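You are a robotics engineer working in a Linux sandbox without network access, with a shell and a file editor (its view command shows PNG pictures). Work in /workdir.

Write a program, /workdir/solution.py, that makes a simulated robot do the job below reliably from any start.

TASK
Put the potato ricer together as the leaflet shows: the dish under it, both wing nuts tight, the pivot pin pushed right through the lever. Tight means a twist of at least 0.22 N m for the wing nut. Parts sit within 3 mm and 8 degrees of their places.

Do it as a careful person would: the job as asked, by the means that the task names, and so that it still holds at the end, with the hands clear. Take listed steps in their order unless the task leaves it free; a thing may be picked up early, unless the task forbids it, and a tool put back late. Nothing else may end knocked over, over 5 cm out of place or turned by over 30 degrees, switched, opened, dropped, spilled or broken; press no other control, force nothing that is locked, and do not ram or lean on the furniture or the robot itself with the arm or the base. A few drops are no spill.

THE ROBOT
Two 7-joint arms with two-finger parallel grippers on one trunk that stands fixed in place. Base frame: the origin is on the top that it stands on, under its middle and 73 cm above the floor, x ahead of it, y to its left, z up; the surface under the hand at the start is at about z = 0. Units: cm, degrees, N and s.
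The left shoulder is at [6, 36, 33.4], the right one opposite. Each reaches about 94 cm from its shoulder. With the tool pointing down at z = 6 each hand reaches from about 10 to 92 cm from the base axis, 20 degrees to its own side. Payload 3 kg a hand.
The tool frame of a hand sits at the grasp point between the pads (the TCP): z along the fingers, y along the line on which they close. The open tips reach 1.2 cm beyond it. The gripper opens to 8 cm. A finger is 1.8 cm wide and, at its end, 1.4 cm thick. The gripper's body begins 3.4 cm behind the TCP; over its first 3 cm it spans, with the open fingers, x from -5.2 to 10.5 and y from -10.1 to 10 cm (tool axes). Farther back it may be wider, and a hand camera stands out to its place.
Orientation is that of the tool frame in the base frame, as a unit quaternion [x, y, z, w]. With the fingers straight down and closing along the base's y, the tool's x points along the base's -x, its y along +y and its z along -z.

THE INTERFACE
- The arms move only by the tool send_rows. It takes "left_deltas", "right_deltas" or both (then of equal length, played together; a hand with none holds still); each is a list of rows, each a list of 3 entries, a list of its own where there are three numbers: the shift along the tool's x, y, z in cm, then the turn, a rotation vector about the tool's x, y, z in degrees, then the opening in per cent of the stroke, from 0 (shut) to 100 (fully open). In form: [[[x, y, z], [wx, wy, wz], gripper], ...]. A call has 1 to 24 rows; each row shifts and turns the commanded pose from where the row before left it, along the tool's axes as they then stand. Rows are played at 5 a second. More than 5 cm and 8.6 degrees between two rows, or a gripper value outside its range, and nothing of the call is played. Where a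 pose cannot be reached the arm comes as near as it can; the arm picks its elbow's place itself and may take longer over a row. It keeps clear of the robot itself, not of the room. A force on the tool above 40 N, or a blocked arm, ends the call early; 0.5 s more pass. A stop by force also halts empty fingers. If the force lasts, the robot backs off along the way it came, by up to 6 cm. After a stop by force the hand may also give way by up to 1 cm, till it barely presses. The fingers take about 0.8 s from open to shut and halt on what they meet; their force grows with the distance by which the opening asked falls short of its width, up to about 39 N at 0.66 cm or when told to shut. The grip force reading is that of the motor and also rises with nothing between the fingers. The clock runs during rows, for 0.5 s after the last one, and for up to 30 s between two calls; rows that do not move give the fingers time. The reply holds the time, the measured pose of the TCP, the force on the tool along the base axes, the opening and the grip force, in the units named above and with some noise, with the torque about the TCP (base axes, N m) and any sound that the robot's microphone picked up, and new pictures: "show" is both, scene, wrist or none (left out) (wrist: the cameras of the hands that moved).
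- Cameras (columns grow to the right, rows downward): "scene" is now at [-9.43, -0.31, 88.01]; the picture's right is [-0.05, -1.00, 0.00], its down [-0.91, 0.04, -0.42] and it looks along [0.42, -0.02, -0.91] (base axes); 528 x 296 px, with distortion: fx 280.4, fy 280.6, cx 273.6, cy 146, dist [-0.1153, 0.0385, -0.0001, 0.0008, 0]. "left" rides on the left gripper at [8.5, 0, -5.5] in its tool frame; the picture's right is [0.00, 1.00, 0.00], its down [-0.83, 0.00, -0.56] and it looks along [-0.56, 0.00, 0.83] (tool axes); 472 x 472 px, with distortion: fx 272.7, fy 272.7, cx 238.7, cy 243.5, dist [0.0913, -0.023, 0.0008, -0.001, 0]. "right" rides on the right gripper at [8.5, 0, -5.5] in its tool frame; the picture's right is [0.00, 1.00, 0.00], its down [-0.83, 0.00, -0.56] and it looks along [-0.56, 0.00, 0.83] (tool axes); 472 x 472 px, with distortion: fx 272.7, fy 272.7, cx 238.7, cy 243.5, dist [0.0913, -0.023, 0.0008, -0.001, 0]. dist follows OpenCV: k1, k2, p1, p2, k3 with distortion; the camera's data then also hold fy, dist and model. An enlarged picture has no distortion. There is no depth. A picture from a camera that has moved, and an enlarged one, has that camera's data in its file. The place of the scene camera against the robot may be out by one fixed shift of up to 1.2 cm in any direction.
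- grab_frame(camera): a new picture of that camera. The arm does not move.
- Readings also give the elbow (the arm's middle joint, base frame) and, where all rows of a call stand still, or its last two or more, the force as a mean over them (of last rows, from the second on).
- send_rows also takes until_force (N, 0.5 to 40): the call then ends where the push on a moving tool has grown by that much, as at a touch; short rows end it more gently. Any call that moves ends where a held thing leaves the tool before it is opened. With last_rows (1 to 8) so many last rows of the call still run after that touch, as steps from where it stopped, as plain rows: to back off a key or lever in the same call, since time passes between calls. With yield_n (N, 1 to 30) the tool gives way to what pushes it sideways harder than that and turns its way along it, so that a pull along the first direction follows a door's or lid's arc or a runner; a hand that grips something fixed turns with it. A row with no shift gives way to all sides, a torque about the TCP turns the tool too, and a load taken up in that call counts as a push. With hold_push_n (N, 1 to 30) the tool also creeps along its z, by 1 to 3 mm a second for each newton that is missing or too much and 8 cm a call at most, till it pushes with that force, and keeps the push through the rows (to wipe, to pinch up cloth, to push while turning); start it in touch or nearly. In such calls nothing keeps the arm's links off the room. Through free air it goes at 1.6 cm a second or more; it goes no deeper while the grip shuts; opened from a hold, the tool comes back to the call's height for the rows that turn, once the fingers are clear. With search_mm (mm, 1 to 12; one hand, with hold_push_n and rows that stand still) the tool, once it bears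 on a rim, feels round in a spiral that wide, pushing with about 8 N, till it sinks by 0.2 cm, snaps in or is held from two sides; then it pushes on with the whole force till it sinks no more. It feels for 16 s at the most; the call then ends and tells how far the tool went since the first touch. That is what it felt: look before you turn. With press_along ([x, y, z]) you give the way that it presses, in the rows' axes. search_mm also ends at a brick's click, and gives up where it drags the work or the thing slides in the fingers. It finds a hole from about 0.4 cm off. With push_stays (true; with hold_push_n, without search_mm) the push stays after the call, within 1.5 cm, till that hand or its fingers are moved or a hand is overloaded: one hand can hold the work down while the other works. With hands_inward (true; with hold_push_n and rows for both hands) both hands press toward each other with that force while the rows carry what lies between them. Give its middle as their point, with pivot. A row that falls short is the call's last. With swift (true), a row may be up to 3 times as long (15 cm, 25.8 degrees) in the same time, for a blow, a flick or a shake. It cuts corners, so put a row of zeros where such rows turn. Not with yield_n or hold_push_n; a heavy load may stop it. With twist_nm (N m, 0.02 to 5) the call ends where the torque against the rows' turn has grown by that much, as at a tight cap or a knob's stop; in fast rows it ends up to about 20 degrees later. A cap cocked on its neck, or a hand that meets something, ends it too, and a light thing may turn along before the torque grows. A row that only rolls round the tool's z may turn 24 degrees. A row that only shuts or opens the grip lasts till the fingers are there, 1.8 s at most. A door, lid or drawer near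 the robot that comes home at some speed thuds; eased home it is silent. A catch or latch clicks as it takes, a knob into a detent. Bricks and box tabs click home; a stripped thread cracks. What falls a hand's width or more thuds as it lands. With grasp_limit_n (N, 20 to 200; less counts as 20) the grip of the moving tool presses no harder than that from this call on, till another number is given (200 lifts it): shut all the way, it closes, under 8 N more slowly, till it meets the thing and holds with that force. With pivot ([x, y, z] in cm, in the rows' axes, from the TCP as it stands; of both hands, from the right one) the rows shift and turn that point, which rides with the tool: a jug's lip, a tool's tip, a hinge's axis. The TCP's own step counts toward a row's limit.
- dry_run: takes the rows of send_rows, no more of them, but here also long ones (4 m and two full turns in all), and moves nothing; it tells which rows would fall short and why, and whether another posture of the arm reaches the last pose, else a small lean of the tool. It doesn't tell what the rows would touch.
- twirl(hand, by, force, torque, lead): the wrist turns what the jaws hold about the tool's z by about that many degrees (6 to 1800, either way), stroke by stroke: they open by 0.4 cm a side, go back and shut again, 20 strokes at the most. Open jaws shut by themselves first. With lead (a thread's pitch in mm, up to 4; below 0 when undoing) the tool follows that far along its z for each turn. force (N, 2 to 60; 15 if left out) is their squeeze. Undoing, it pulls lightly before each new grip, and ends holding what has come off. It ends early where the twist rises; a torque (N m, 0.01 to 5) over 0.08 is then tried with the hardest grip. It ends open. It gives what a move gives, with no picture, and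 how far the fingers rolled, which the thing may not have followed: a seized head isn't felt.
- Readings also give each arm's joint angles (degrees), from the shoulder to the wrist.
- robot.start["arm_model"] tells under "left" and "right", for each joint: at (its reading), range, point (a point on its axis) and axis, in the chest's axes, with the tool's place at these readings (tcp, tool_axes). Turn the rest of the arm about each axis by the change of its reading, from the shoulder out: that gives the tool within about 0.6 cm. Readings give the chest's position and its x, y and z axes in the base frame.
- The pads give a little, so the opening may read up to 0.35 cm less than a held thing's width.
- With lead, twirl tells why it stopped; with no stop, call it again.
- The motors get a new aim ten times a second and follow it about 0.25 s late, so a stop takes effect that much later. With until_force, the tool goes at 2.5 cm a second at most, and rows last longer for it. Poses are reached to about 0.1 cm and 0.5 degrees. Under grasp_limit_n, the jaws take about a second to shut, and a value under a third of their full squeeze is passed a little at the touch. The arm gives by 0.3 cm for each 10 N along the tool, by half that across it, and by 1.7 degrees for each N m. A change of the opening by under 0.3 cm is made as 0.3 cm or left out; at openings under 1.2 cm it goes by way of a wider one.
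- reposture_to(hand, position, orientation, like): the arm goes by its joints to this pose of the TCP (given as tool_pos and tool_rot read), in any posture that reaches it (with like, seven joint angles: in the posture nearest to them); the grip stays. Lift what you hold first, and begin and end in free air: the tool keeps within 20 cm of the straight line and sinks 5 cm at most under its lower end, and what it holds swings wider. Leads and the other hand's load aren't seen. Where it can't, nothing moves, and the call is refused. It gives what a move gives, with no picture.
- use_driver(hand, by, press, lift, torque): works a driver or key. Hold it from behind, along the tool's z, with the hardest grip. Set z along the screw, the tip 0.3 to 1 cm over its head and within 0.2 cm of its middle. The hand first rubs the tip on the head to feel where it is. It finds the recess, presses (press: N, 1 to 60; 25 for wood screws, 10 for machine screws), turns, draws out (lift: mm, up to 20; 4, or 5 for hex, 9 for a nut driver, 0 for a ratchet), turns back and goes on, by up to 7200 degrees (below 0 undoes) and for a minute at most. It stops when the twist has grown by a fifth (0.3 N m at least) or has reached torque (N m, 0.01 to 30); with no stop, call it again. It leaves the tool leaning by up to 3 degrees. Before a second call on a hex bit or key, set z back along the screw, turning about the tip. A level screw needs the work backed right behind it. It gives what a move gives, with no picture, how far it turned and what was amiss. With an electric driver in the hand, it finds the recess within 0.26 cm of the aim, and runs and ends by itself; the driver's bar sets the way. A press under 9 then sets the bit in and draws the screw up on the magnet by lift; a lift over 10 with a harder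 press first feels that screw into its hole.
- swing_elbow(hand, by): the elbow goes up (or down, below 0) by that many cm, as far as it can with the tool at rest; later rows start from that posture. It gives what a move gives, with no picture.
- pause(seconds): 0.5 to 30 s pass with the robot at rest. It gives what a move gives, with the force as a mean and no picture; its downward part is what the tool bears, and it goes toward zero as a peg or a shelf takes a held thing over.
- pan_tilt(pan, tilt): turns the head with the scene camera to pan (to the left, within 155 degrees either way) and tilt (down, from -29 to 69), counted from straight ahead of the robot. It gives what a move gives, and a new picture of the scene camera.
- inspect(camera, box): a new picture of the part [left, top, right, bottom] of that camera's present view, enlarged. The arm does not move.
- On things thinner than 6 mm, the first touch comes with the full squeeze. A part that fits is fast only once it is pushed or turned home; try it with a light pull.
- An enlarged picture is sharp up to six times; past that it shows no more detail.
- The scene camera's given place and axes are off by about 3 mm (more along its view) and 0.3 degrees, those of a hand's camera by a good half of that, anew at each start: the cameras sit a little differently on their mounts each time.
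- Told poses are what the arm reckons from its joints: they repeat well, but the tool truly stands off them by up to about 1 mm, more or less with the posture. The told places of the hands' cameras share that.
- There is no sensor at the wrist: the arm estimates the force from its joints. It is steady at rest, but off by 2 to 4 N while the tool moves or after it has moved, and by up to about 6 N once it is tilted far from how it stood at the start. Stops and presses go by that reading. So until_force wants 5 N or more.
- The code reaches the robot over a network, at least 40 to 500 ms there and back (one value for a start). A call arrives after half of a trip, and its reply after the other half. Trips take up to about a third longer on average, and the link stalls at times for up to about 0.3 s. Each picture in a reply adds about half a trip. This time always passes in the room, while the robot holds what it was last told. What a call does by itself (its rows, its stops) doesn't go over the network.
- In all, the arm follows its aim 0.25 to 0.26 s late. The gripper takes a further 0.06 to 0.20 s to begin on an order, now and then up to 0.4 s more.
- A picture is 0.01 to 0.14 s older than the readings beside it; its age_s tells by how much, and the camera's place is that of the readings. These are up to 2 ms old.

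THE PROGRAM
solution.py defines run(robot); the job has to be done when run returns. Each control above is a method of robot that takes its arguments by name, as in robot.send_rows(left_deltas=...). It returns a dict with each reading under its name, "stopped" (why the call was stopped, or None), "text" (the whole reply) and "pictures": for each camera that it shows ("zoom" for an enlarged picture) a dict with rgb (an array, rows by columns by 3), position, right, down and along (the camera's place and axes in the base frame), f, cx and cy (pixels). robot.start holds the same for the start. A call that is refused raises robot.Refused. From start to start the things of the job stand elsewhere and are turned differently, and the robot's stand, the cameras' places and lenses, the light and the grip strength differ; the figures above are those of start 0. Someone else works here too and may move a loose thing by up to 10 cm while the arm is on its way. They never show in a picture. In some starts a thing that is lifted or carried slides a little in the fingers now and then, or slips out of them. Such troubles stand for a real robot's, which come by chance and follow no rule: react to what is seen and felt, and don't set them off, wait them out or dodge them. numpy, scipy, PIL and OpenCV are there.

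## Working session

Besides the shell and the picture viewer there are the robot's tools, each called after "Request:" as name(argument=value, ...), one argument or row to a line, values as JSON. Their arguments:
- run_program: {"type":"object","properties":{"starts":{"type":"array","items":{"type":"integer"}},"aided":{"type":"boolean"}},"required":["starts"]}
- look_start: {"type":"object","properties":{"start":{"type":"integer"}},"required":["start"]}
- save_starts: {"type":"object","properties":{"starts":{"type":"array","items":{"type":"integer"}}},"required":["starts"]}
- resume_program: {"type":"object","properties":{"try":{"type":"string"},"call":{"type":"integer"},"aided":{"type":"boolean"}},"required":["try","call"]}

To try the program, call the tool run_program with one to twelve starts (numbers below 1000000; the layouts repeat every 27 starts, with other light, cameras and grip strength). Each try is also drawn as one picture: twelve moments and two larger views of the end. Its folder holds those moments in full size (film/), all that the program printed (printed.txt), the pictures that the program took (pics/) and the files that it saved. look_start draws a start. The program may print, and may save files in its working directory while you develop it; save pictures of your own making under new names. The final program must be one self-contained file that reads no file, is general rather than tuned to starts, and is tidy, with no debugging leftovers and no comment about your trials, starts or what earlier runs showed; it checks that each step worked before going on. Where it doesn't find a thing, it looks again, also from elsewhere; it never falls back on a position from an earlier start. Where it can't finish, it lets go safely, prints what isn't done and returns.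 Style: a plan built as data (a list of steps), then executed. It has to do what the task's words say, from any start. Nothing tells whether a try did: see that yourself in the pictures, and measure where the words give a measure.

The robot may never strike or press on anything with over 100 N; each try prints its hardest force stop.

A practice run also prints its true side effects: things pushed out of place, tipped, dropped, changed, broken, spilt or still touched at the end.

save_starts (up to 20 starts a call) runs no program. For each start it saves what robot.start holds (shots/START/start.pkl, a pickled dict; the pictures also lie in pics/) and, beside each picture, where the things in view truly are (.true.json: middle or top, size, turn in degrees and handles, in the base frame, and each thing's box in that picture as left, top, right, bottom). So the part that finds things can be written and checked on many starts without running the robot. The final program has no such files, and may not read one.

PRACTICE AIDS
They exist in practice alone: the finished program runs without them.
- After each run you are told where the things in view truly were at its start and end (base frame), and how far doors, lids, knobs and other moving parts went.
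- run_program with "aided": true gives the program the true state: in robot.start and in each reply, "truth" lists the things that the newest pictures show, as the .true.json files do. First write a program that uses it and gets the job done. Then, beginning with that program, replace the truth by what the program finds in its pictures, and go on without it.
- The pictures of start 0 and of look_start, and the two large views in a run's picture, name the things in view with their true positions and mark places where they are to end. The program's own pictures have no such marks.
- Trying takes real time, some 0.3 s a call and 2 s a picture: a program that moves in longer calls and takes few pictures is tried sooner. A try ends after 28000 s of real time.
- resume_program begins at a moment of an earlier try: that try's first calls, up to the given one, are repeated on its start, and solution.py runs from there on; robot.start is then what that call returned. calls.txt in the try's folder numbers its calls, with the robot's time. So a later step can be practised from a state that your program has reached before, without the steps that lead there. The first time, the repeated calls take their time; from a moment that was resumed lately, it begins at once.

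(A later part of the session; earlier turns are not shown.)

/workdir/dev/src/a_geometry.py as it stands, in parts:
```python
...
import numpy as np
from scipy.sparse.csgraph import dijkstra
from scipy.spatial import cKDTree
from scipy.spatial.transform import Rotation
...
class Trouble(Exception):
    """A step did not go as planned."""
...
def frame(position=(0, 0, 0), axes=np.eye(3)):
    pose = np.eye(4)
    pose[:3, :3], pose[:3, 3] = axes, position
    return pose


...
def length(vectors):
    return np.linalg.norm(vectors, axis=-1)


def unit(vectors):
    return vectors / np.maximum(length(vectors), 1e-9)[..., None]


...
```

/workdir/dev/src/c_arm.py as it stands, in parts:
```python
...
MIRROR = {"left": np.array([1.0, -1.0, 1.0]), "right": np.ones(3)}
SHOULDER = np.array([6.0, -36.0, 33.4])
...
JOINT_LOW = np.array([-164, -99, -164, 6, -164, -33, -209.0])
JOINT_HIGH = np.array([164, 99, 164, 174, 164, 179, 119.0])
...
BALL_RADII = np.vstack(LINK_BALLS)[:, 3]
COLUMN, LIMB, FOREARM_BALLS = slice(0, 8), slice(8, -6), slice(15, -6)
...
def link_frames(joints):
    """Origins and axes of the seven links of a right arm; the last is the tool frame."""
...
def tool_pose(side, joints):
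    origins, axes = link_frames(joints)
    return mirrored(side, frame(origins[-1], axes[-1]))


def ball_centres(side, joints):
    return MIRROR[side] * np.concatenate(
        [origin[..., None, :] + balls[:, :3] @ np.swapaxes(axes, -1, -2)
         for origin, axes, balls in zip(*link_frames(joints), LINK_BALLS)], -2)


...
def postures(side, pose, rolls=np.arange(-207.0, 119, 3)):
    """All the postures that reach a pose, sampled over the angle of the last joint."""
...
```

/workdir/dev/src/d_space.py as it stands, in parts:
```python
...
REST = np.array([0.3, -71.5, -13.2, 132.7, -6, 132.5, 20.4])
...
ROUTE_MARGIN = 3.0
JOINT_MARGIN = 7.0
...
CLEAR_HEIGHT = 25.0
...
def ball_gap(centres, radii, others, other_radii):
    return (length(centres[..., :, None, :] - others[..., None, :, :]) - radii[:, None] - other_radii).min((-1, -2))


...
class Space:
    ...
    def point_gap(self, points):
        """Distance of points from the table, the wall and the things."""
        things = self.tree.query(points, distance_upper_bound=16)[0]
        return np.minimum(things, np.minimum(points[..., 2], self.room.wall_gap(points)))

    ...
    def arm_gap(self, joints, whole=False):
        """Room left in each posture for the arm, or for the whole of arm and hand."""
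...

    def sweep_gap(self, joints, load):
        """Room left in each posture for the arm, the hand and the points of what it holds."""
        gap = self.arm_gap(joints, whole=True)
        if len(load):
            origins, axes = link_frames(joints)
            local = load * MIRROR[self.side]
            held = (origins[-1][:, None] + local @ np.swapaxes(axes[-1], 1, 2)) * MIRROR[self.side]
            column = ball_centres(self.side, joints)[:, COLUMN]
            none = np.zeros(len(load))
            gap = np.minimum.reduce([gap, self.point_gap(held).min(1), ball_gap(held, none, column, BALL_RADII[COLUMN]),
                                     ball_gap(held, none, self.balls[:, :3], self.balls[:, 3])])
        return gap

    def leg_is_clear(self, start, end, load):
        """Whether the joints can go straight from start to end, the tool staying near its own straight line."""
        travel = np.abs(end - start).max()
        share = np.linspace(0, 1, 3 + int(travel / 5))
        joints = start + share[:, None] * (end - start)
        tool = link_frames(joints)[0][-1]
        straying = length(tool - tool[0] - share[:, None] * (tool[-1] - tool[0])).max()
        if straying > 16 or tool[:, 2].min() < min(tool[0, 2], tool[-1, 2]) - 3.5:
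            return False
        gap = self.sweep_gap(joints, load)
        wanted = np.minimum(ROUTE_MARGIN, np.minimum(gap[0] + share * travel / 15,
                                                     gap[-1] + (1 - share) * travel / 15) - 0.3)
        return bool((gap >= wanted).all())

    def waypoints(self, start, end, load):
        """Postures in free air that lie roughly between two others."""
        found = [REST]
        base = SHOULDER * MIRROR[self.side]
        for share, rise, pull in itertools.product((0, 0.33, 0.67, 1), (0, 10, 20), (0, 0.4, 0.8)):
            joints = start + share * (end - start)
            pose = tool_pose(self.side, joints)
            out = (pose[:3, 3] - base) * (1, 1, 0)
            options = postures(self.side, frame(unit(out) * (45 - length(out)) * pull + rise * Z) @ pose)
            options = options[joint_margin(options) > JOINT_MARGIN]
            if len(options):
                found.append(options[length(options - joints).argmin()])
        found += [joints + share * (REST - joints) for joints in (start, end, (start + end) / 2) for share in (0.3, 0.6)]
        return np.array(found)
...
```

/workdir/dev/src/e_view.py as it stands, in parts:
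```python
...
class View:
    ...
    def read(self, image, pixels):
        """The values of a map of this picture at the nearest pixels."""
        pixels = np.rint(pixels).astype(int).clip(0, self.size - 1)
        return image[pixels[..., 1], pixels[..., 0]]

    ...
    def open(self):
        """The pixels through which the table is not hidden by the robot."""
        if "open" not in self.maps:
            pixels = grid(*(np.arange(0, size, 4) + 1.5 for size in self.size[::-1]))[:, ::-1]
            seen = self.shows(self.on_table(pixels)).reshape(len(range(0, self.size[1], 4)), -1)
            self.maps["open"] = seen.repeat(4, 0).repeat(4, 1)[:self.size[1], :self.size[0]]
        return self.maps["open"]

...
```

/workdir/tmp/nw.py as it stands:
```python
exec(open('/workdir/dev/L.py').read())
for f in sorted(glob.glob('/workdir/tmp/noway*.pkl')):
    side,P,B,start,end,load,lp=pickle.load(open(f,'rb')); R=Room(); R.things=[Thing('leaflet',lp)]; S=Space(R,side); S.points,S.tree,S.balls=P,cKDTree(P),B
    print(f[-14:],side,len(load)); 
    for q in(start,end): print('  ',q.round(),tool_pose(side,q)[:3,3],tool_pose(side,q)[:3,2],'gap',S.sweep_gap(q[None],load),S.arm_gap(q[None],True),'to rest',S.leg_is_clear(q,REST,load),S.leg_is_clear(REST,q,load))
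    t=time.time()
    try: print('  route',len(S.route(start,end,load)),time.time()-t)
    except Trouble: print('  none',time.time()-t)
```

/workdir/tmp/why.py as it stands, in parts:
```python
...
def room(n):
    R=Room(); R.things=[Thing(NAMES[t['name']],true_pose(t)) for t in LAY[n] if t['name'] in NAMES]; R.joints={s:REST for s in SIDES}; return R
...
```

```bash
cd /workdir && python3 - <<'EOF'
p='/workdir/dev/src/d_space.py'; s=open(p).read()
a=s.index('    def sweep_gap(')
s=s[:a]+'''    def sweep_gap(self, joints, load):
        """Room left in each posture for the arm, the hand and the points of what it holds; a low hand has less."""
        origins, axes = link_frames(joints)
        gaps = [self.arm_gap(joints, whole=True), ROUTE_MARGIN + (origins[-1][:, 2] - CLEAR_HEIGHT + 3) / 4]
        if len(load):
            held = (origins[-1][:, None] + load * MIRROR[self.side] @ np.swapaxes(axes[-1], 1, 2)) * MIRROR[self.side]
            column, none = ball_centres(self.side, joints)[:, COLUMN], np.zeros(len(load))
            gaps += [self.point_gap(held).min(1), ball_gap(held, none, column, BALL_RADII[COLUMN]),
                     ball_gap(held, none, self.balls[:, :3], self.balls[:, 3])]
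        return np.min(gaps, 0)

    def leg_is_clear(self, start, end, load, gaining=False):
        """Whether the joints can go straight from start to end, the tool staying near its own straight line.
        A tight spot may only be left, or come to unless the leg has to gain room."""
        travel = np.abs(end - start).max()
        share = np.linspace(0, 1, 3 + int(travel / 4))
        joints = start + share[:, None] * (end - start)
        tool = link_frames(joints)[0][-1]
        straying = length(tool - tool[0] - share[:, None] * (tool[-1] - tool[0])).max()
        if straying > 16 or tool[:, 2].min() < min(tool[0, 2], tool[-1, 2]) - 3.5:
            return False
        gap = self.sweep_gap(joints, load)
        wanted = np.minimum(gap[0] + share * travel / 15, np.inf if gaining else gap[-1] + (1 - share) * travel / 15)
        return bool((gap >= np.minimum(ROUTE_MARGIN, wanted - 0.3)).all())

    def waypoints(self, start, end):
        """Postures to try on the way between two others: first likely ones, then any."""
        found = [REST]
        for share, rise, pull in itertools.product((0, 0.5, 1), (10, 20), (0, 0.6)):
            joints = start + share * (end - start)
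            pose = tool_pose(self.side, joints)
            out = (pose[:3, 3] - SHOULDER * MIRROR[self.side]) * (1, 1, 0)
            options = postures(self.side, frame(unit(out) * (45 - length(out)) * pull + rise * Z) @ pose)
            found += sorted(options, key=lambda each: length(each - joints))[:1]
        chance = np.random.default_rng(len(self.room.mishaps))
        found += [chance.normal(middle, 30) for _ in range(250) for middle in (start, end, REST)]
        return [start] + [joints.clip(JOINT_LOW + JOINT_MARGIN, JOINT_HIGH - JOINT_MARGIN) for joints in found]

    def grow(self, tree, target, load):
        """Extend the nearest of some paths toward a posture, as far as there is room: the new path."""
        path = tree[length(np.array([each[-1] for each in tree]) - target).argmin()]
        for joints in np.linspace(path[-1], target, 2 + int(np.abs(target - path[-1]).max() / 20))[1:]:
            if not self.leg_is_clear(path[-1], joints, load, gaining=True):
                break
            path = path + [joints]
            tree.append(path)
        return path

    def route(self, start, end, load):
        """The postures by way of which the arm gets from start to end."""
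        if self.leg_is_clear(start, end, load):
            return [end]
        trees = [[start]], [[end]]
        for target, (first, second) in itertools.product(self.waypoints(start, end), (trees[::-1], trees)):
            there = self.grow(first, target, load)
            back = self.grow(second, there[-1], load)
            if np.allclose(there[-1], back[-1]):
                path, route = (there + back[-2::-1])[::1 if first is trees[0] else -1], []
                while len(path) > 1:
                    reachable = (index for index in range(len(path) - 1, 1, -1)
                                 if self.leg_is_clear(path[0], path[index], load))
                    path = path[next(reachable, 1):]
                    route.append(path[0])
                return route
        raise Trouble(f"no free way for the {self.side} arm")
'''
open(p,'w').write(s)
p='/workdir/dev/src/a_geometry.py'; s=open(p).read()
s=s.replace('from scipy.sparse.csgraph import dijkstra\n','')
open(p,'w').write(s)
EOF
python3 tmp/nw.py; rm tmp/noway*; (time python3 dev/plansim.py $(seq 0 26)) > tmp/plansim.txt 2>&1 &
sleep 560; cut -c1-330 tmp/plansim.txt
```

```text
noway3_169.pkl right 0
   [  0. -72. -13. 133.  -6. 132.  20.] [ 11.61 -43.21  53.85] [-0.24  0.15 -0.96] gap [10.96] [13.85] to rest True True
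   [ -16.   30.   75.  164. -145.    1.   69.] [ 2.4 -7.7 11. ] [-0.33  0.38 -0.87] gap [-0.54] [-0.54] to rest False False
  route 5 3.5069520473480225
noway3_426.pkl right 0
   [ -0.  -7.  56. 135.   7.  49.  66.] [33.3   4.99 25.5 ] [ 0.  0. -1.] gap [3.81] [3.81] to rest True True
   [ 46.  43. -64. 148. 131.  24.  93.] [ 40.2 -61.9   7.5] [ 0.36 -0.35 -0.87] gap [-0.62] [3.2] to rest False False
  route 4 0.20743894577026367
0 cpu 41 sim 488 site 12.6 [ 28.4 -17.6] -37 [] disL11 spaR23/8 spaR24/8 craR25 sieL14 barL5 pluL5 briR32/12 nutR51/10 nutR31/18 levR33/24 pinR17/2
1 cpu 53 sim 536 site 10.4 [31.05  0.18] -110 ['cradle', 'sieve'] craR4 craR10 sieL4 sieL8 disL14 spaR11 spaR17/8 craR11 sieL14 barL7 pluL13/2 briR73/25 nutR27 nutR25/2 levR34/24 pinR24/2
2 cpu 60 sim 533 site 9.3 [26.56  1.1 ] -106 ['dish', 'cradle'] disR5 disR10 craL6/2 craR11/3 disL12 spaR13/2 spaR19/2 craR10 sieR14 barR7/2 pluR10/2 briL34/2 nutR13/2 nutR22/8 levR27/18 pinR28/2
3 cpu 61 sim 597 site 15.9 [31.12 -1.66] -108 ['dish', 'cradle', 'sieve'] craR7/2 craR12/2 disL5 disL11 sieL4 sieL7 disL12 spaL11/2 spaR51/2 craR15 sieL16 barL9 pluR15/8 briR37/9 nutR10/2 nutR37/8 levR28/18 pinR21/2
4 cpu 44 sim 550 site 19.9 [26.14 13.22] -93 ['bridge', 'pin'] pinR14/2 pinR23/10 briR5 briR10/2 disL27 spaL30/18 spaL13/2 craL34 sieR28 barR6 pluR6 briR10/2 nutR17/2 nutL14/2 levR33 pinR8
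5 cpu 44 sim 495 site 7.7 [31.54 -3.13] -99 ['cradle'] craL5 craL10/2 disL12 spaR10 spaL14/2 craL10 sieR22 barR9/2 pluR11/2 briR68/22 nutR11/2 nutR16/2 levR28/18 pinR28
6 cpu 48 sim 506 site 8.0 [31.51 -2.9 ] -106 ['cradle'] craL4 craL10/2 disL15 spaR10 spaR16/2 craR11 sieR18 barL10 pluR11/2 briL33/9 nutR15/2 nutR14/2 levR24 pinR23/2
7 cpu 56 sim 509 site 8.2 [26.18 -2.19] -99 ['dish'] disR5 disR11 disL10 spaR14/2 spaR15/8 craL49/3 sieL12 barL6 pluL10/2 briL21/2 nutR10 nutR17/2 levR29 pinR22/2
8 cpu 48 sim 552 site 10.8 [27.5   0.36] -85 ['bridge', 'lever'] briR6 briR14 levR3 levR25/10 disL31/2 spaL22/8 spaL18/2 craL28/3 sieL20 barR11 pluR9 briL13 nutR13 nutL11 levR58/16 pinR14
9 cpu 49 sim 496 site 11.1 [25.73 -4.04] -98 ['dish'] disL6 disL9/2 disL9 spaR14/2 spaR16/8 craL14 sieL11 barL7 pluL13/2 briR74/25 nutR17/2 nutR24/8 levR34/24 pinR29/2
10 cpu 45 sim 475 site 5.5 [25.65 -3.69] -101 [] disR18 spaR10/2 spaR22/2 craL11 sieL16 barL7 pluL11/2 briL29/6 nutR31/18 nutR18/8 levR41/24 pinR31/2
11 cpu 43 sim 543 site 10.7 [26.97  1.17] -96 ['lever', 'pin'] levL7 levL13 pinR29/18 pinNinf pinR35/18 disL43 spaL18/8 spaL10/2 craL11 sieL17 barL8/2 pluL7/2 briR20/2 nutR22/10 nutL12/2 levR19 pinR31/8
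12 cpu 49 sim 583 site 12.6 [25.65 -0.14] -85 ['bridge', 'lever'] levL4 levR9 briR6/2 briR38/2 disL37 spaL20/8 spaL17/8 craL19 sieL20 barL9/2 pluL9/2 briL26/2 nutR29/10 nutL13/2 levR22 pinNinf pinL16/10 pinL47/18 pinR21/2
13 cpu 57 sim 562 site 11.4 [31.78 -2.32] -112 ['dish', 'cradle'] craL7/3 craL11/3 disL5 disL11/2 disR13 spaR8 spaL18/8 craL9 sieR20 barL10 pluL13/2 briR72/22 nutR11 nutR16/2 levR26/18 pinNinf pinR17/12 pinR22/12 pinL14/2
14 cpu 61 sim 561 site 9.6 [30.22  1.32] -88 ['plunger', 'lever'] levL4 levL9 pluR4 pluR9 disL38/2 spaL15/8 spaL22/8 craL9 sieL18 barL8/2 pluL7 briR13/2 nutR21/8 nutL13/2 levR23 pinNinf pinL18/12 pinL24/12 pinR15/2
15 cpu 66 sim 593 site 16.8 [25.48  0.05] -90 ['plunger', 'bridge', 'lever'] levL4 levL11 briR5 briR33/2 pluR6 pluL11/2 disL29/2 spaL17/8 spaL22/8 craL12 sieL17 barL9/2 pluL8/2 briL29/4 nutL32/10 nutL11 levR21 pinL30/8
16 cpu 45 sim 475 site 8.8 [ 28.51 -10.53] -87 [] disL14 spaR11/2 spaR18/8 craL10 sieL13 barL7 pluL11/2 briL30/6 nutL36/2 nutR39/10 levR33/24 pinR34/2
17 cpu 57 sim 577 site 15.3 [30.17  0.02] -120 ['dish', 'cradle', 'nut'] nutR17/10 nutR22/10 craL7/3 craL12/3 disL4 disR12/2 disR13 spaR10/2 spaR14/2 craL11 sieL20/2 barL8 pluL13/2 briR83/25 nutR15/2 nutR32/8 levR41/8 pinR37/2
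18 cpu 54 sim 522 site 9.0 [25.53  0.29] -94 ['dish'] disR5 disR10 disL12 spaR12 spaR20/2 craR10 sieL19 barL8 pluL12/2 briR69/6 nutR26/2 nutR27/16 levR47 pinL31/2
19 cpu 47 sim 515 site 5.2 [27.98  0.32] -105 ['cradle'] craL4 craL7 disR19 spaR11/2 spaR14/2 craL10 sieR21 barR8/2 pluR8/2 briL32/6 nutR14 nutR20/2 levR20 pinR39/2
20 cpu 62 sim 597 site 18.3 [28.33 -1.13] -79 ['plunger', 'bridge', 'lever', 'pin'] levL5 levL10 pinR16/10 pinR21/10 pluR2 pluR5 briR7/2 briR36/4 disL27/2 spaL17/8 spaL13/2 craL18 sieL24 barR11 pluR9/2 briL18/2 nutR12 nutL11/2 levL25/10 pinL13
```

```bash
cd /workdir; tail -n 30 tmp/plansim.txt; ls dev/src; wc -l dev/src/*.py; ps aux | grep python | head
```

```text
0 cpu 41 sim 488 site 12.6 [ 28.4 -17.6] -37 [] disL11 spaR23/8 spaR24/8 craR25 sieL14 barL5 pluL5 briR32/12 nutR51/10 nutR31/18 levR33/24 pinR17/2
1 cpu 53 sim 536 site 10.4 [31.05  0.18] -110 ['cradle', 'sieve'] craR4 craR10 sieL4 sieL8 disL14 spaR11 spaR17/8 craR11 sieL14 barL7 pluL13/2 briR73/25 nutR27 nutR25/2 levR34/24 pinR24/2
2 cpu 60 sim 533 site 9.3 [26.56  1.1 ] -106 ['dish', 'cradle'] disR5 disR10 craL6/2 craR11/3 disL12 spaR13/2 spaR19/2 craR10 sieR14 barR7/2 pluR10/2 briL34/2 nutR13/2 nutR22/8 levR27/18 pinR28/2
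3 cpu 61 sim 597 site 15.9 [31.12 -1.66] -108 ['dish', 'cradle', 'sieve'] craR7/2 craR12/2 disL5 disL11 sieL4 sieL7 disL12 spaL11/2 spaR51/2 craR15 sieL16 barL9 pluR15/8 briR37/9 nutR10/2 nutR37/8 levR28/18 pinR21/2
4 cpu 44 sim 550 site 19.9 [26.14 13.22] -93 ['bridge', 'pin'] pinR14/2 pinR23/10 briR5 briR10/2 disL27 spaL30/18 spaL13/2 craL34 sieR28 barR6 pluR6 briR10/2 nutR17/2 nutL14/2 levR33 pinR8
5 cpu 44 sim 495 site 7.7 [31.54 -3.13] -99 ['cradle'] craL5 craL10/2 disL12 spaR10 spaL14/2 craL10 sieR22 barR9/2 pluR11/2 briR68/22 nutR11/2 nutR16/2 levR28/18 pinR28
6 cpu 48 sim 506 site 8.0 [31.51 -2.9 ] -106 ['cradle'] craL4 craL10/2 disL15 spaR10 spaR16/2 craR11 sieR18 barL10 pluR11/2 briL33/9 nutR15/2 nutR14/2 levR24 pinR23/2
7 cpu 56 sim 509 site 8.2 [26.18 -2.19] -99 ['dish'] disR5 disR11 disL10 spaR14/2 spaR15/8 craL49/3 sieL12 barL6 pluL10/2 briL21/2 nutR10 nutR17/2 levR29 pinR22/2
8 cpu 48 sim 552 site 10.8 [27.5   0.36] -85 ['bridge', 'lever'] briR6 briR14 levR3 levR25/10 disL31/2 spaL22/8 spaL18/2 craL28/3 sieL20 barR11 pluR9 briL13 nutR13 nutL11 levR58/16 pinR14
9 cpu 49 sim 496 site 11.1 [25.73 -4.04] -98 ['dish'] disL6 disL9/2 disL9 spaR14/2 spaR16/8 craL14 sieL11 barL7 pluL13/2 briR74/25 nutR17/2 nutR24/8 levR34/24 pinR29/2
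10 cpu 45 sim 475 site 5.5 [25.65 -3.69] -101 [] disR18 spaR10/2 spaR22/2 craL11 sieL16 barL7 pluL11/2 briL29/6 nutR31/18 nutR18/8 levR41/24 pinR31/2
11 cpu 43 sim 543 site 10.7 [26.97  1.17] -96 ['lever', 'pin'] levL7 levL13 pinR29/18 pinNinf pinR35/18 disL43 spaL18/8 spaL10/2 craL11 sieL17 barL8/2 pluL7/2 briR20/2 nutR22/10 nutL12/2 levR19 pinR31/8
12 cpu 49 sim 583 site 12.6 [25.65 -0.14] -85 ['bridge', 'lever'] levL4 levR9 briR6/2 briR38/2 disL37 spaL20/8 spaL17/8 craL19 sieL20 barL9/2 pluL9/2 briL26/2 nutR29/10 nutL13/2 levR22 pinNinf pinL16/10 pinL47/18 pinR21/2
13 cpu 57 sim 562 site 11.4 [31.78 -2.32] -112 ['dish', 'cradle'] craL7/3 craL11/3 disL5 disL11/2 disR13 spaR8 spaL18/8 craL9 sieR20 barL10 pluL13/2 briR72/22 nutR11 nutR16/2 levR26/18 pinNinf pinR17/12 pinR22/12 pinL14/2
14 cpu 61 sim 561 site 9.6 [30.22  1.32] -88 ['plunger', 'lever'] levL4 levL9 pluR4 pluR9 disL38/2 spaL15/8 spaL22/8 craL9 sieL18 barL8/2 pluL7 briR13/2 nutR21/8 nutL13/2 levR23 pinNinf pinL18/12 pinL24/12 pinR15/2
15 cpu 66 sim 593 site 16.8 [25.48  0.05] -90 ['plunger', 'bridge', 'lever'] levL4 levL11 briR5 briR33/2 pluR6 pluL11/2 disL29/2 spaL17/8 spaL22/8 craL12 sieL17 barL9/2 pluL8/2 briL29/4 nutL32/10 nutL11 levR21 pinL30/8
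16 cpu 45 sim 475 site 8.8 [ 28.51 -10.53] -87 [] disL14 spaR11/2 spaR18/8 craL10 sieL13 barL7 pluL11/2 briL30/6 nutL36/2 nutR39/10 levR33/24 pinR34/2
17 cpu 57 sim 577 site 15.3 [30.17  0.02] -120 ['dish', 'cradle', 'nut'] nutR17/10 nutR22/10 craL7/3 craL12/3 disL4 disR12/2 disR13 spaR10/2 spaR14/2 craL11 sieL20/2 barL8 pluL13/2 briR83/25 nutR15/2 nutR32/8 levR41/8 pinR37/2
18 cpu 54 sim 522 site 9.0 [25.53  0.29] -94 ['dish'] disR5 disR10 disL12 spaR12 spaR20/2 craR10 sieL19 barL8 pluL12/2 briR69/6 nutR26/2 nutR27/16 levR47 pinL31/2
19 cpu 47 sim 515 site 5.2 [27.98  0.32] -105 ['cradle'] craL4 craL7 disR19 spaR11/2 spaR14/2 craL10 sieR21 barR8/2 pluR8/2 briL32/6 nutR14 nutR20/2 levR20 pinR39/2
20 cpu 62 sim 597 site 18.3 [28.33 -1.13] -79 ['plunger', 'bridge', 'lever', 'pin'] levL5 levL10 pinR16/10 pinR21/10 pluR2 pluR5 briR7/2 briR36/4 disL27/2 spaL17/8 spaL13/2 craL18 sieL24 barR11 pluR9/2 briL18/2 nutR12 nutL11/2 levL25/10 pinL13
a_geometry.py
b_models.py
c_arm.py
d_space.py
e_view.py
f_find.py
g_robot.py
h_eyes.py
i_hands.py
j_job.py
   257 dev/src/a_geometry.py
    89 dev/src/b_models.py
   103 dev/src/c_arm.py
   261 dev/src/d_space.py
   212 dev/src/e_view.py
   184 dev/src/f_find.py
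   160 dev/src/g_robot.py
   205 dev/src/h_eyes.py
   240 dev/src/i_hands.py
   318 dev/src/j_job.py
  2029 total
agent     5615  0.0  0.0   4320  2628 ?        S    19:47   0:00 grep python
```

```bash
cd /workdir; cat dev/src/a_geometry.py dev/src/b_models.py
```

```text
"""Assemble the potato ricer. Lengths are in cm, angles in degrees, poses are 4 x 4 matrices."""
import contextlib
import copy
import functools
import itertools
from collections import namedtuple

import cv2
import numpy as np
from scipy.spatial import cKDTree
from scipy.spatial.transform import Rotation

X, Y, Z = np.eye(3)


class Trouble(Exception):
    """A step did not go as planned."""


class Slip(Trouble):
    """A part has left the fingers."""


# ---------------------------------------------------------------- poses

def rotation(axis, degrees):
    """Rotation matrices about one axis, for an angle or an array of angles."""
    angle = np.radians(degrees)[..., None, None]
    cross = np.cross(np.eye(3), axis)
    return np.eye(3) + np.sin(angle) * cross + (1 - np.cos(angle)) * (cross @ cross)


def frame(position=(0, 0, 0), axes=np.eye(3)):
    pose = np.eye(4)
    pose[:3, :3], pose[:3, 3] = axes, position
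    return pose


def shift(x=0.0, y=0.0, z=0.0):
    return frame((x, y, z))


def turn(axis, degrees):
    return frame(axes=rotation(axis, degrees))


def flat(x, y, yaw=0.0, z=0.0):
    """An upright pose."""
    return frame((x, y, z), rotation(Z, yaw))


def twist(step):
    """The pose for a shift and a rotation vector."""
    return frame(step[:3], Rotation.from_rotvec(step[3:], degrees=True).as_matrix())


def untwist(pose):
    return np.r_[pose[:3, 3], Rotation.from_matrix(pose[:3, :3]).as_rotvec(degrees=True)]


def inverse(pose):
    return frame(-pose[:3, :3].T @ pose[:3, 3], pose[:3, :3].T)


def carry(pose, points):
    return points @ pose[:3, :3].T + pose[:3, 3]


def yaw_of(pose):
    return np.degrees(np.arctan2(pose[1, 0], pose[0, 0]))


def level(pose):
    """The upright pose on the table that lies under a pose."""
    return flat(pose[0, 3], pose[1, 3], yaw_of(pose))


def tilt_of(pose):
    return np.degrees(np.arccos(np.clip(pose[2, 2], -1, 1)))


def length(vectors):
    return np.linalg.norm(vectors, axis=-1)


def unit(vectors):
    return vectors / np.maximum(length(vectors), 1e-9)[..., None]


def apart(first, second):
    """Distance and angle between two poses."""
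    step = untwist(inverse(first) @ second)
    return length(step[:3]), length(step[3:])


def between(first, second, share):
    return first @ twist(untwist(inverse(first) @ second) * share)


def spaced(low, high, step):
    """The middles of equal pieces, each no longer than step."""
    count = max(1, int(np.ceil(abs(high - low) / step)))
    return low + (np.arange(count) + 0.5) * (high - low) / count


def grid(*ranges):
    return np.stack(np.meshgrid(*ranges, indexing="ij"), -1).reshape(-1, len(ranges))


def segment(start, end, step):
    """Points along a straight edge, each with the edge's direction."""
    start, end = np.asarray(start, float), np.asarray(end, float)
    size = max(length(end - start), 1e-9)
    points = start + spaced(0, size, step)[:, None] * (end - start) / size
    return np.hstack([points, np.broadcast_to((end - start) / size, points.shape)])


def circle(radius, height, step):
    angle = spaced(0, 2 * np.pi, min(step / radius, 0.5))
    cos, sin, zero = np.cos(angle), np.sin(angle), 0 * angle
    return np.stack([radius * cos, radius * sin, zero + height, -sin, cos, zero], -1)


def clip_rays(start, way, normals, limits):
    """The stretch of each ray start + t * way, t in 0..1, that lies behind all the planes."""
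    rate = way @ normals.T
    rate = np.where(np.abs(rate) < 1e-9, 1e-9, rate)
    cut = (limits - start @ normals.T) / rate
    return (np.where(rate < 0, cut, 0).max(-1).clip(0), np.where(rate > 0, cut, 1).min(-1).clip(None, 1))


# ---------------------------------------------------------------- shapes

class Prism:
    """A convex outline, counter-clockwise, drawn out along z."""

    def __init__(self, outline, bottom, top, paint, pose=np.eye(4)):
        self.corners = np.array(outline, float)
        self.bottom, self.top, self.paint, self.pose = bottom, top, paint, pose
        sides = unit(np.roll(self.corners, -1, 0) - self.corners)
        walls = np.c_[sides[:, 1], -sides[:, 0], 0 * sides[:, 0]]
        self.normals = np.vstack([walls, Z, -Z])
        self.limits = np.r_[(walls[:, :2] * self.corners).sum(1), top, -bottom]

    def edges(self, eye, step):
        found = []
        for (x, y), (u, v) in zip(self.corners, np.roll(self.corners, -1, 0)):
            found += [segment((x, y, z), (u, v, z), step) for z in (self.bottom, self.top)]
            found.append(segment((x, y, self.bottom), (x, y, self.top), step))
        return np.vstack(found)

    def hit(self, start, way, grow):
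        first, last = clip_rays(start, way, self.normals, self.limits + grow)
        return first <= last

    def skin(self, step):
        low, high = self.corners.min(0), self.corners.max(0)
        cap = grid(spaced(low[0], high[0], step), spaced(low[1], high[1], step), [self.top])
        rim = self.edges(None, step)[:, :3]
        rim = rim[rim[:, 2] == self.top]
        walls = [rim - Z * drop for drop in spaced(0, self.top - self.bottom, step)]
        return np.vstack([cap[self.hit(cap, 0 * cap, 0.01)], rim] + walls)


class Tube:
    """A cylinder about z, hollow if it has an inner radius, widening by flare for each cm up."""

    def __init__(self, inner, outer, bottom, top, paint, pose=np.eye(4), flare=0.0):
        self.inner, self.outer, self.bottom, self.top = inner, outer, bottom, top
        self.paint, self.pose, self.flare = paint, pose, flare

    def widening(self, z):
        return self.flare * (z - self.bottom)

    def edges(self, eye, step):
        found = [circle(radius + self.widening(z), z, step)
                 for radius in {self.inner, self.outer} - {0} for z in (self.bottom, self.top)]
        share = (self.outer + self.widening(eye[2])) / max(length(eye[:2]), 1e-6)
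        for side in (-1, 1) if abs(share) < 1 else ():
            angle = np.arctan2(eye[1], eye[0]) + side * np.arccos(share)
            ray = np.array([np.cos(angle), np.sin(angle), 0])
            ends = [ray * (self.outer + self.widening(z)) + Z * z for z in (self.bottom, self.top)]
            found.append(segment(*ends, step))
        return np.vstack(found)

    def hit(self, start, way, grow):
        first, last = clip_rays(start, way, np.array([Z, -Z]), np.array([self.top, -self.bottom]) + grow)
        nearest = -(start * way)[:, :2].sum(1) / np.maximum((way[:, :2] ** 2).sum(1), 1e-9)
        points = start + np.array([first, last, np.clip(nearest, first, last)])[..., None] * way
        radius = length(points[..., :2]) - self.widening(points[..., 2])
        return ((first <= last) & (radius.min(0) <= self.outer + grow)
                & (radius.max(0) >= (self.inner - grow if self.inner else 0)))

    def skin(self, step):
        rings = [(self.outer + self.widening(z), z) for z in spaced(self.bottom, self.top, step)]
        rings += [(radius + self.widening(self.top), self.top) for radius in spaced(self.inner, self.outer, step)]
        return np.vstack([circle(radius, z, step)[:, :3] for radius, z in rings])


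def block(xs, ys, zs, paint=None, pose=np.eye(4)):
    return Prism([(xs[0], ys[0]), (xs[1], ys[0]), (xs[1], ys[1]), (xs[0], ys[1])], *zs, paint, pose)


def octagon(width, bottom, top, paint, pose=np.eye(4)):
    angle = np.radians(22.5 + 45 * np.arange(8))
    return Prism(np.c_[np.cos(angle), np.sin(angle)] * width / 2 / np.cos(angle[0]), bottom, top, paint, pose)


def touches(shapes, start, way, grow):
    """Which of the rays start + t * way, t in 0..1, meet one of the shapes, grown by grow."""
    met = np.zeros(len(start), bool)
    for shape in shapes:
        met |= shape.hit(carry(inverse(shape.pose), start), way @ shape.pose[:3, :3], grow)
    return met


class Model:
    """The shapes of a part in its own frame, and the rims of its holes as (radius, pose)."""

    def __init__(self, shapes, holes=(), symmetry=1):
        self.shapes, self.holes, self.symmetry = shapes, holes, symmetry
        skins = [carry(shape.pose, shape.skin(0.7)) for shape in shapes]
        self.cloud = np.vstack(skins)
        self.paints = np.repeat([shape.paint for shape in shapes], [len(skin) for skin in skins])
        self.low, self.high = self.cloud.min(0), self.cloud.max(0)
        self.middle = (self.low + self.high) / 2
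        self.radius = length(self.cloud[:, :2]).max()
        around = grid(*[spaced(-self.radius - 2, self.radius + 2, max(0.7, self.radius / 8))] * 2, [0])
        gaps = cKDTree(self.cloud * (1, 1, 0)).query(around)[0]
        self.surroundings = around[(gaps > 1.2) & (gaps < 2.2)]

    def moved(self, pose, symmetry=1):
        """The same part, described in another frame."""
        shapes = [copy.copy(shape) for shape in self.shapes]
        for shape in shapes:
            shape.pose = pose @ shape.pose
        return Model(shapes, [(radius, pose @ rim) for radius, rim in self.holes], symmetry)

    def edges(self, eye, step):
        """Points and directions of the edges that can be seen from eye."""
        found = [(pose, circle(radius, 0, step), ()) for radius, pose in self.holes]
        found += [(shape.pose, shape.edges(carry(inverse(shape.pose), eye), step),
                   [other for other in self.shapes if other is not shape]) for shape in self.shapes]
        points, directions = [], []
        for pose, edge, others in found:
            where = carry(pose, edge[:, :3])
            bare = ~touches(others, where, 0 * where, 0.015)
            points.append(where[bare])
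            directions.append(edge[bare, 3:] @ pose[:3, :3].T)
        points, directions = np.vstack(points), np.vstack(directions)
        seen = ~touches(self.shapes, points, eye - points, -0.02)
        return points[seen], directions[seen]


def joined(models, symmetry=1):
    return Model([shape for model in models for shape in model.shapes],
                 [hole for model in models for hole in model.holes], symmetry)


# ---------------------------------------------------------------- the kit

POST = 7.0
SHOULDER_HEIGHT = 15.8
STUD_HEIGHT = 18.4
POSTS = [shift(-POST), shift(POST)]
ALONG_X = turn(Y, 90)
PIVOT = shift(0, 5.1, 3.7)
LEVER_EYE = shift(0, 9.05, 0.9)
WING = [(0.62, 1), (0.9, 0), (1.8, 0.75), (1.8, 1.7), (1.55, 2), (1.15, 2)]

MODELS = {
    "stand": Model(
        [block((-9.42, 9.42), (-5.67, 5.67), (0.08, 1.42), "red"), Tube(4.2, 4.55, 1.42, 1.8, "red")]
        + [Tube(0, 0.6, 1.42, SHOULDER_HEIGHT, "grey", post) for post in POSTS]
        + [Tube(0, 0.37, SHOULDER_HEIGHT, STUD_HEIGHT - 0.1, "grey", post) for post in POSTS], symmetry=2),
    "post": Model([Tube(0, 0.6, 10, SHOULDER_HEIGHT, "grey"),
                   Tube(0, 0.37, SHOULDER_HEIGHT, STUD_HEIGHT - 0.1, "grey")],
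                  [(0.29, shift(z=STUD_HEIGHT))], symmetry=0),
    "dish": Model([Tube(3.6, 3.85, 0, 4.3, "blue", flare=0.267), Tube(0, 3.8, 0, 0.5, "blue")],
                  [(3.53, shift(z=0.5))], symmetry=0),
    "spacer": Model([Tube(0.68, 1.17, 0, 5.5, "black")], symmetry=0),
    "cradle": Model(
        [Tube(4.1, 4.77, 0, 0.97, "red"), Tube(3.42, 4.2, 0, 0.3, "red")]
        + [Tube(0.68, 1.38, 0, 0.97, "red", post) for post in POSTS]
        + [block(xs, (-0.98, 0.98), (0, 0.97), "red") for xs in ((-6, -4.6), (4.6, 6))], symmetry=2),
    "sieve": Model([Tube(3.72, 3.99, 0, 1.97, "grey"), Tube(0, 3.9, 0, 0.3, "holes")], symmetry=0),
    "barrel": Model([Tube(3.37, 3.63, 0, 5.97, "grey")], symmetry=0),
    "plunger": Model([Tube(0, 3.27, 0, 1, "grey"), Tube(0, 0.6, 1, 10.7, "grey"),
                      Tube(0, 0.38, 10.7, 10.9, "grey")], symmetry=0),
    "bridge": Model(
        [block((-8.5, 8.5), (-1.29, 1.29), (0, 1), "red"), block((-1.17, 1.17), (-5.7, 6.4), (0, 1), "red"),
         block((-1.17, 1.17), (-5.7, -4.5), (1, 2.8), "red"), block((-1.17, 1.17), (4.2, 6.4), (1, 2.8), "red"),
         block((-1.17, 1.17), (6.07, 6.4), (2.8, 3.6), "red"),
         Tube(0.45, 1.1, 0.45, 1.17, "red", PIVOT @ ALONG_X), Tube(0, 1.1, -1.45, -0.45, "red", PIVOT @ ALONG_X)]
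        + [block(xs, (-5.7, -4.5), (2.8, 4.1), "red") for xs in ((-1.17, -0.45), (0.45, 1.17))],
        [(0.68, shift(z=1))] + [(0.46, post @ shift(z=1)) for post in POSTS]),
    "nut": Model([Tube(0.43, 0.92, 0, 1, "grey")]
                 + [Prism(WING, -0.24, 0.24, "grey", turn(Z, yaw) @ turn(X, 90)) for yaw in (0, 180)], symmetry=2),
    "lever": Model([block((-1.2, 1.2), (-9.85, -3.3), (0, 1.8), "black"),
                    block((-0.4, 0.4), (-3.3, 8.5), (0, 1.8), "grey"),
                    Tube(0.45, 0.9, -0.4, 0.4, "grey", LEVER_EYE @ ALONG_X)]),
    "pin": Model([octagon(2, 0, 2.2, "brass", shift(z=1) @ ALONG_X),
                  Tube(0, 0.385, -2.3, 0, "grey", shift(z=1) @ ALONG_X)]),
    "leaflet": Model([block((-21, 21), (0, 30.5), (0, 0.3), "print", turn(X, 60))]),
}
MODELS["posts"] = joined([MODELS["post"].moved(post) for post in POSTS], symmetry=2)

# The turn that brings a part that is the same either way up on to itself.
FLIPS = {"spacer": shift(z=5.5) @ turn(X, 180), "barrel": shift(z=5.97) @ turn(X, 180),
         "lever": shift(z=1.8) @ turn(Y, 180)}

# How a part may lie after a fall: its turn from upright, and its symmetry about the vertical then.
TIPPED = {"spacer": [(turn(Y, 90), 2)], "barrel": [(turn(Y, 90), 2)], "plunger": [(turn(Y, 105.4), 1)],
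          "pin": [(turn(Y, 90), 8)], "lever": [(turn(Y, 90), 1)],
          "nut": [(turn(X, 90) @ turn(Z, roll), 1) for roll in (0, -22, 22)]}

# Where the fingers close on a part: how much the grip is disliked, the turn about z, the point after that turn, the
# lean about x, the width that the fingers meet along y, and their opening before.
GRIPS = {
    "dish": [(0, 0, (0, 4.72, 3.7), -14, 0.45, 2.5)],
    "spacer": [(0, 0, (0, 0, 5.1), 0, 2.32, 4.2)],
    "cradle": [(abs(yaw) / 8, yaw, (0, 4.1, 1.3), 0, 1.2, 3.2) for yaw in (0, -25, 25, -50, 50)],
    "sieve": [(0, 0, (0, 3.85, 2.1), 0, 0.33, 2.0)],
    "barrel": [(0, 0, (0, 3.5, 5.4), 0, 0.35, 2.0), (20, 0, (0, 0, 5.4), 0, 7.26, 8.0)],
    "plunger": [(0, 0, (0, 0, 10), 0, 1.15, 3.4), (10, 0, (0, 0, 7.5), 0, 1.15, 3.4)],
    "bridge": [(0, 90, (-2.8, 0, 1.35), 0, 2.32, 4.2), (2, 90, (2.7, 0, 1.75), 0, 2.32, 4.2),
               (12, 90, (-5.1, 0, 2.6), 0, 2.32, 4.2)]
              + [(cost, 0, (side * x, 0, 1.35), 0, 2.58, 4.4)
                 for cost, x in ((4, 2.9), (7, 4.6), (20, 7.3)) for side in (-1, 1)],
    "nut": [(0, 0, (0, 0, 1.35), 0, 1.8, 4.4), (8, 90, (0, 0, 1.35), 0, 3.6, 5.4)],
    "lever": [(0, 90, (0.3, 0, 1.5), 0, 0.78, 3.0), (8, 90, (-4.6, 0, 1.5), 0, 2.4, 4.4),
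              (16, 90, (5, 0, 1.5), 0, 0.78, 3.0)] + [(20, 90, (-5.5, 0, 0.9), lean, 1.8, 4.0) for lean in (-90, 90)],
    "pin": [(0, 0, (1.3, 0, 1.35), 0, 2.0, 4.0), (10, 90, (0, 0.1, 1.35), 0, 4.6, 6.4)],
}


@functools.lru_cache(None)
def attitudes(name):
    """The ways in which a part can rest on the table, upright first: its pose and its model in a level frame."""
    found = [(np.eye(4), MODELS[name])]
    for pose, symmetry in TIPPED.get(name, []):
        points = carry(pose, MODELS[name].edges(1e3 * pose[0, :3], 0.1)[0])
        low, high = points.min(0), points.max(0)
        pose = shift(*-(low + high)[:2] / 2, -low[2]) @ pose
        found.append((pose, MODELS[name].moved(pose, symmetry)))
    return found
```

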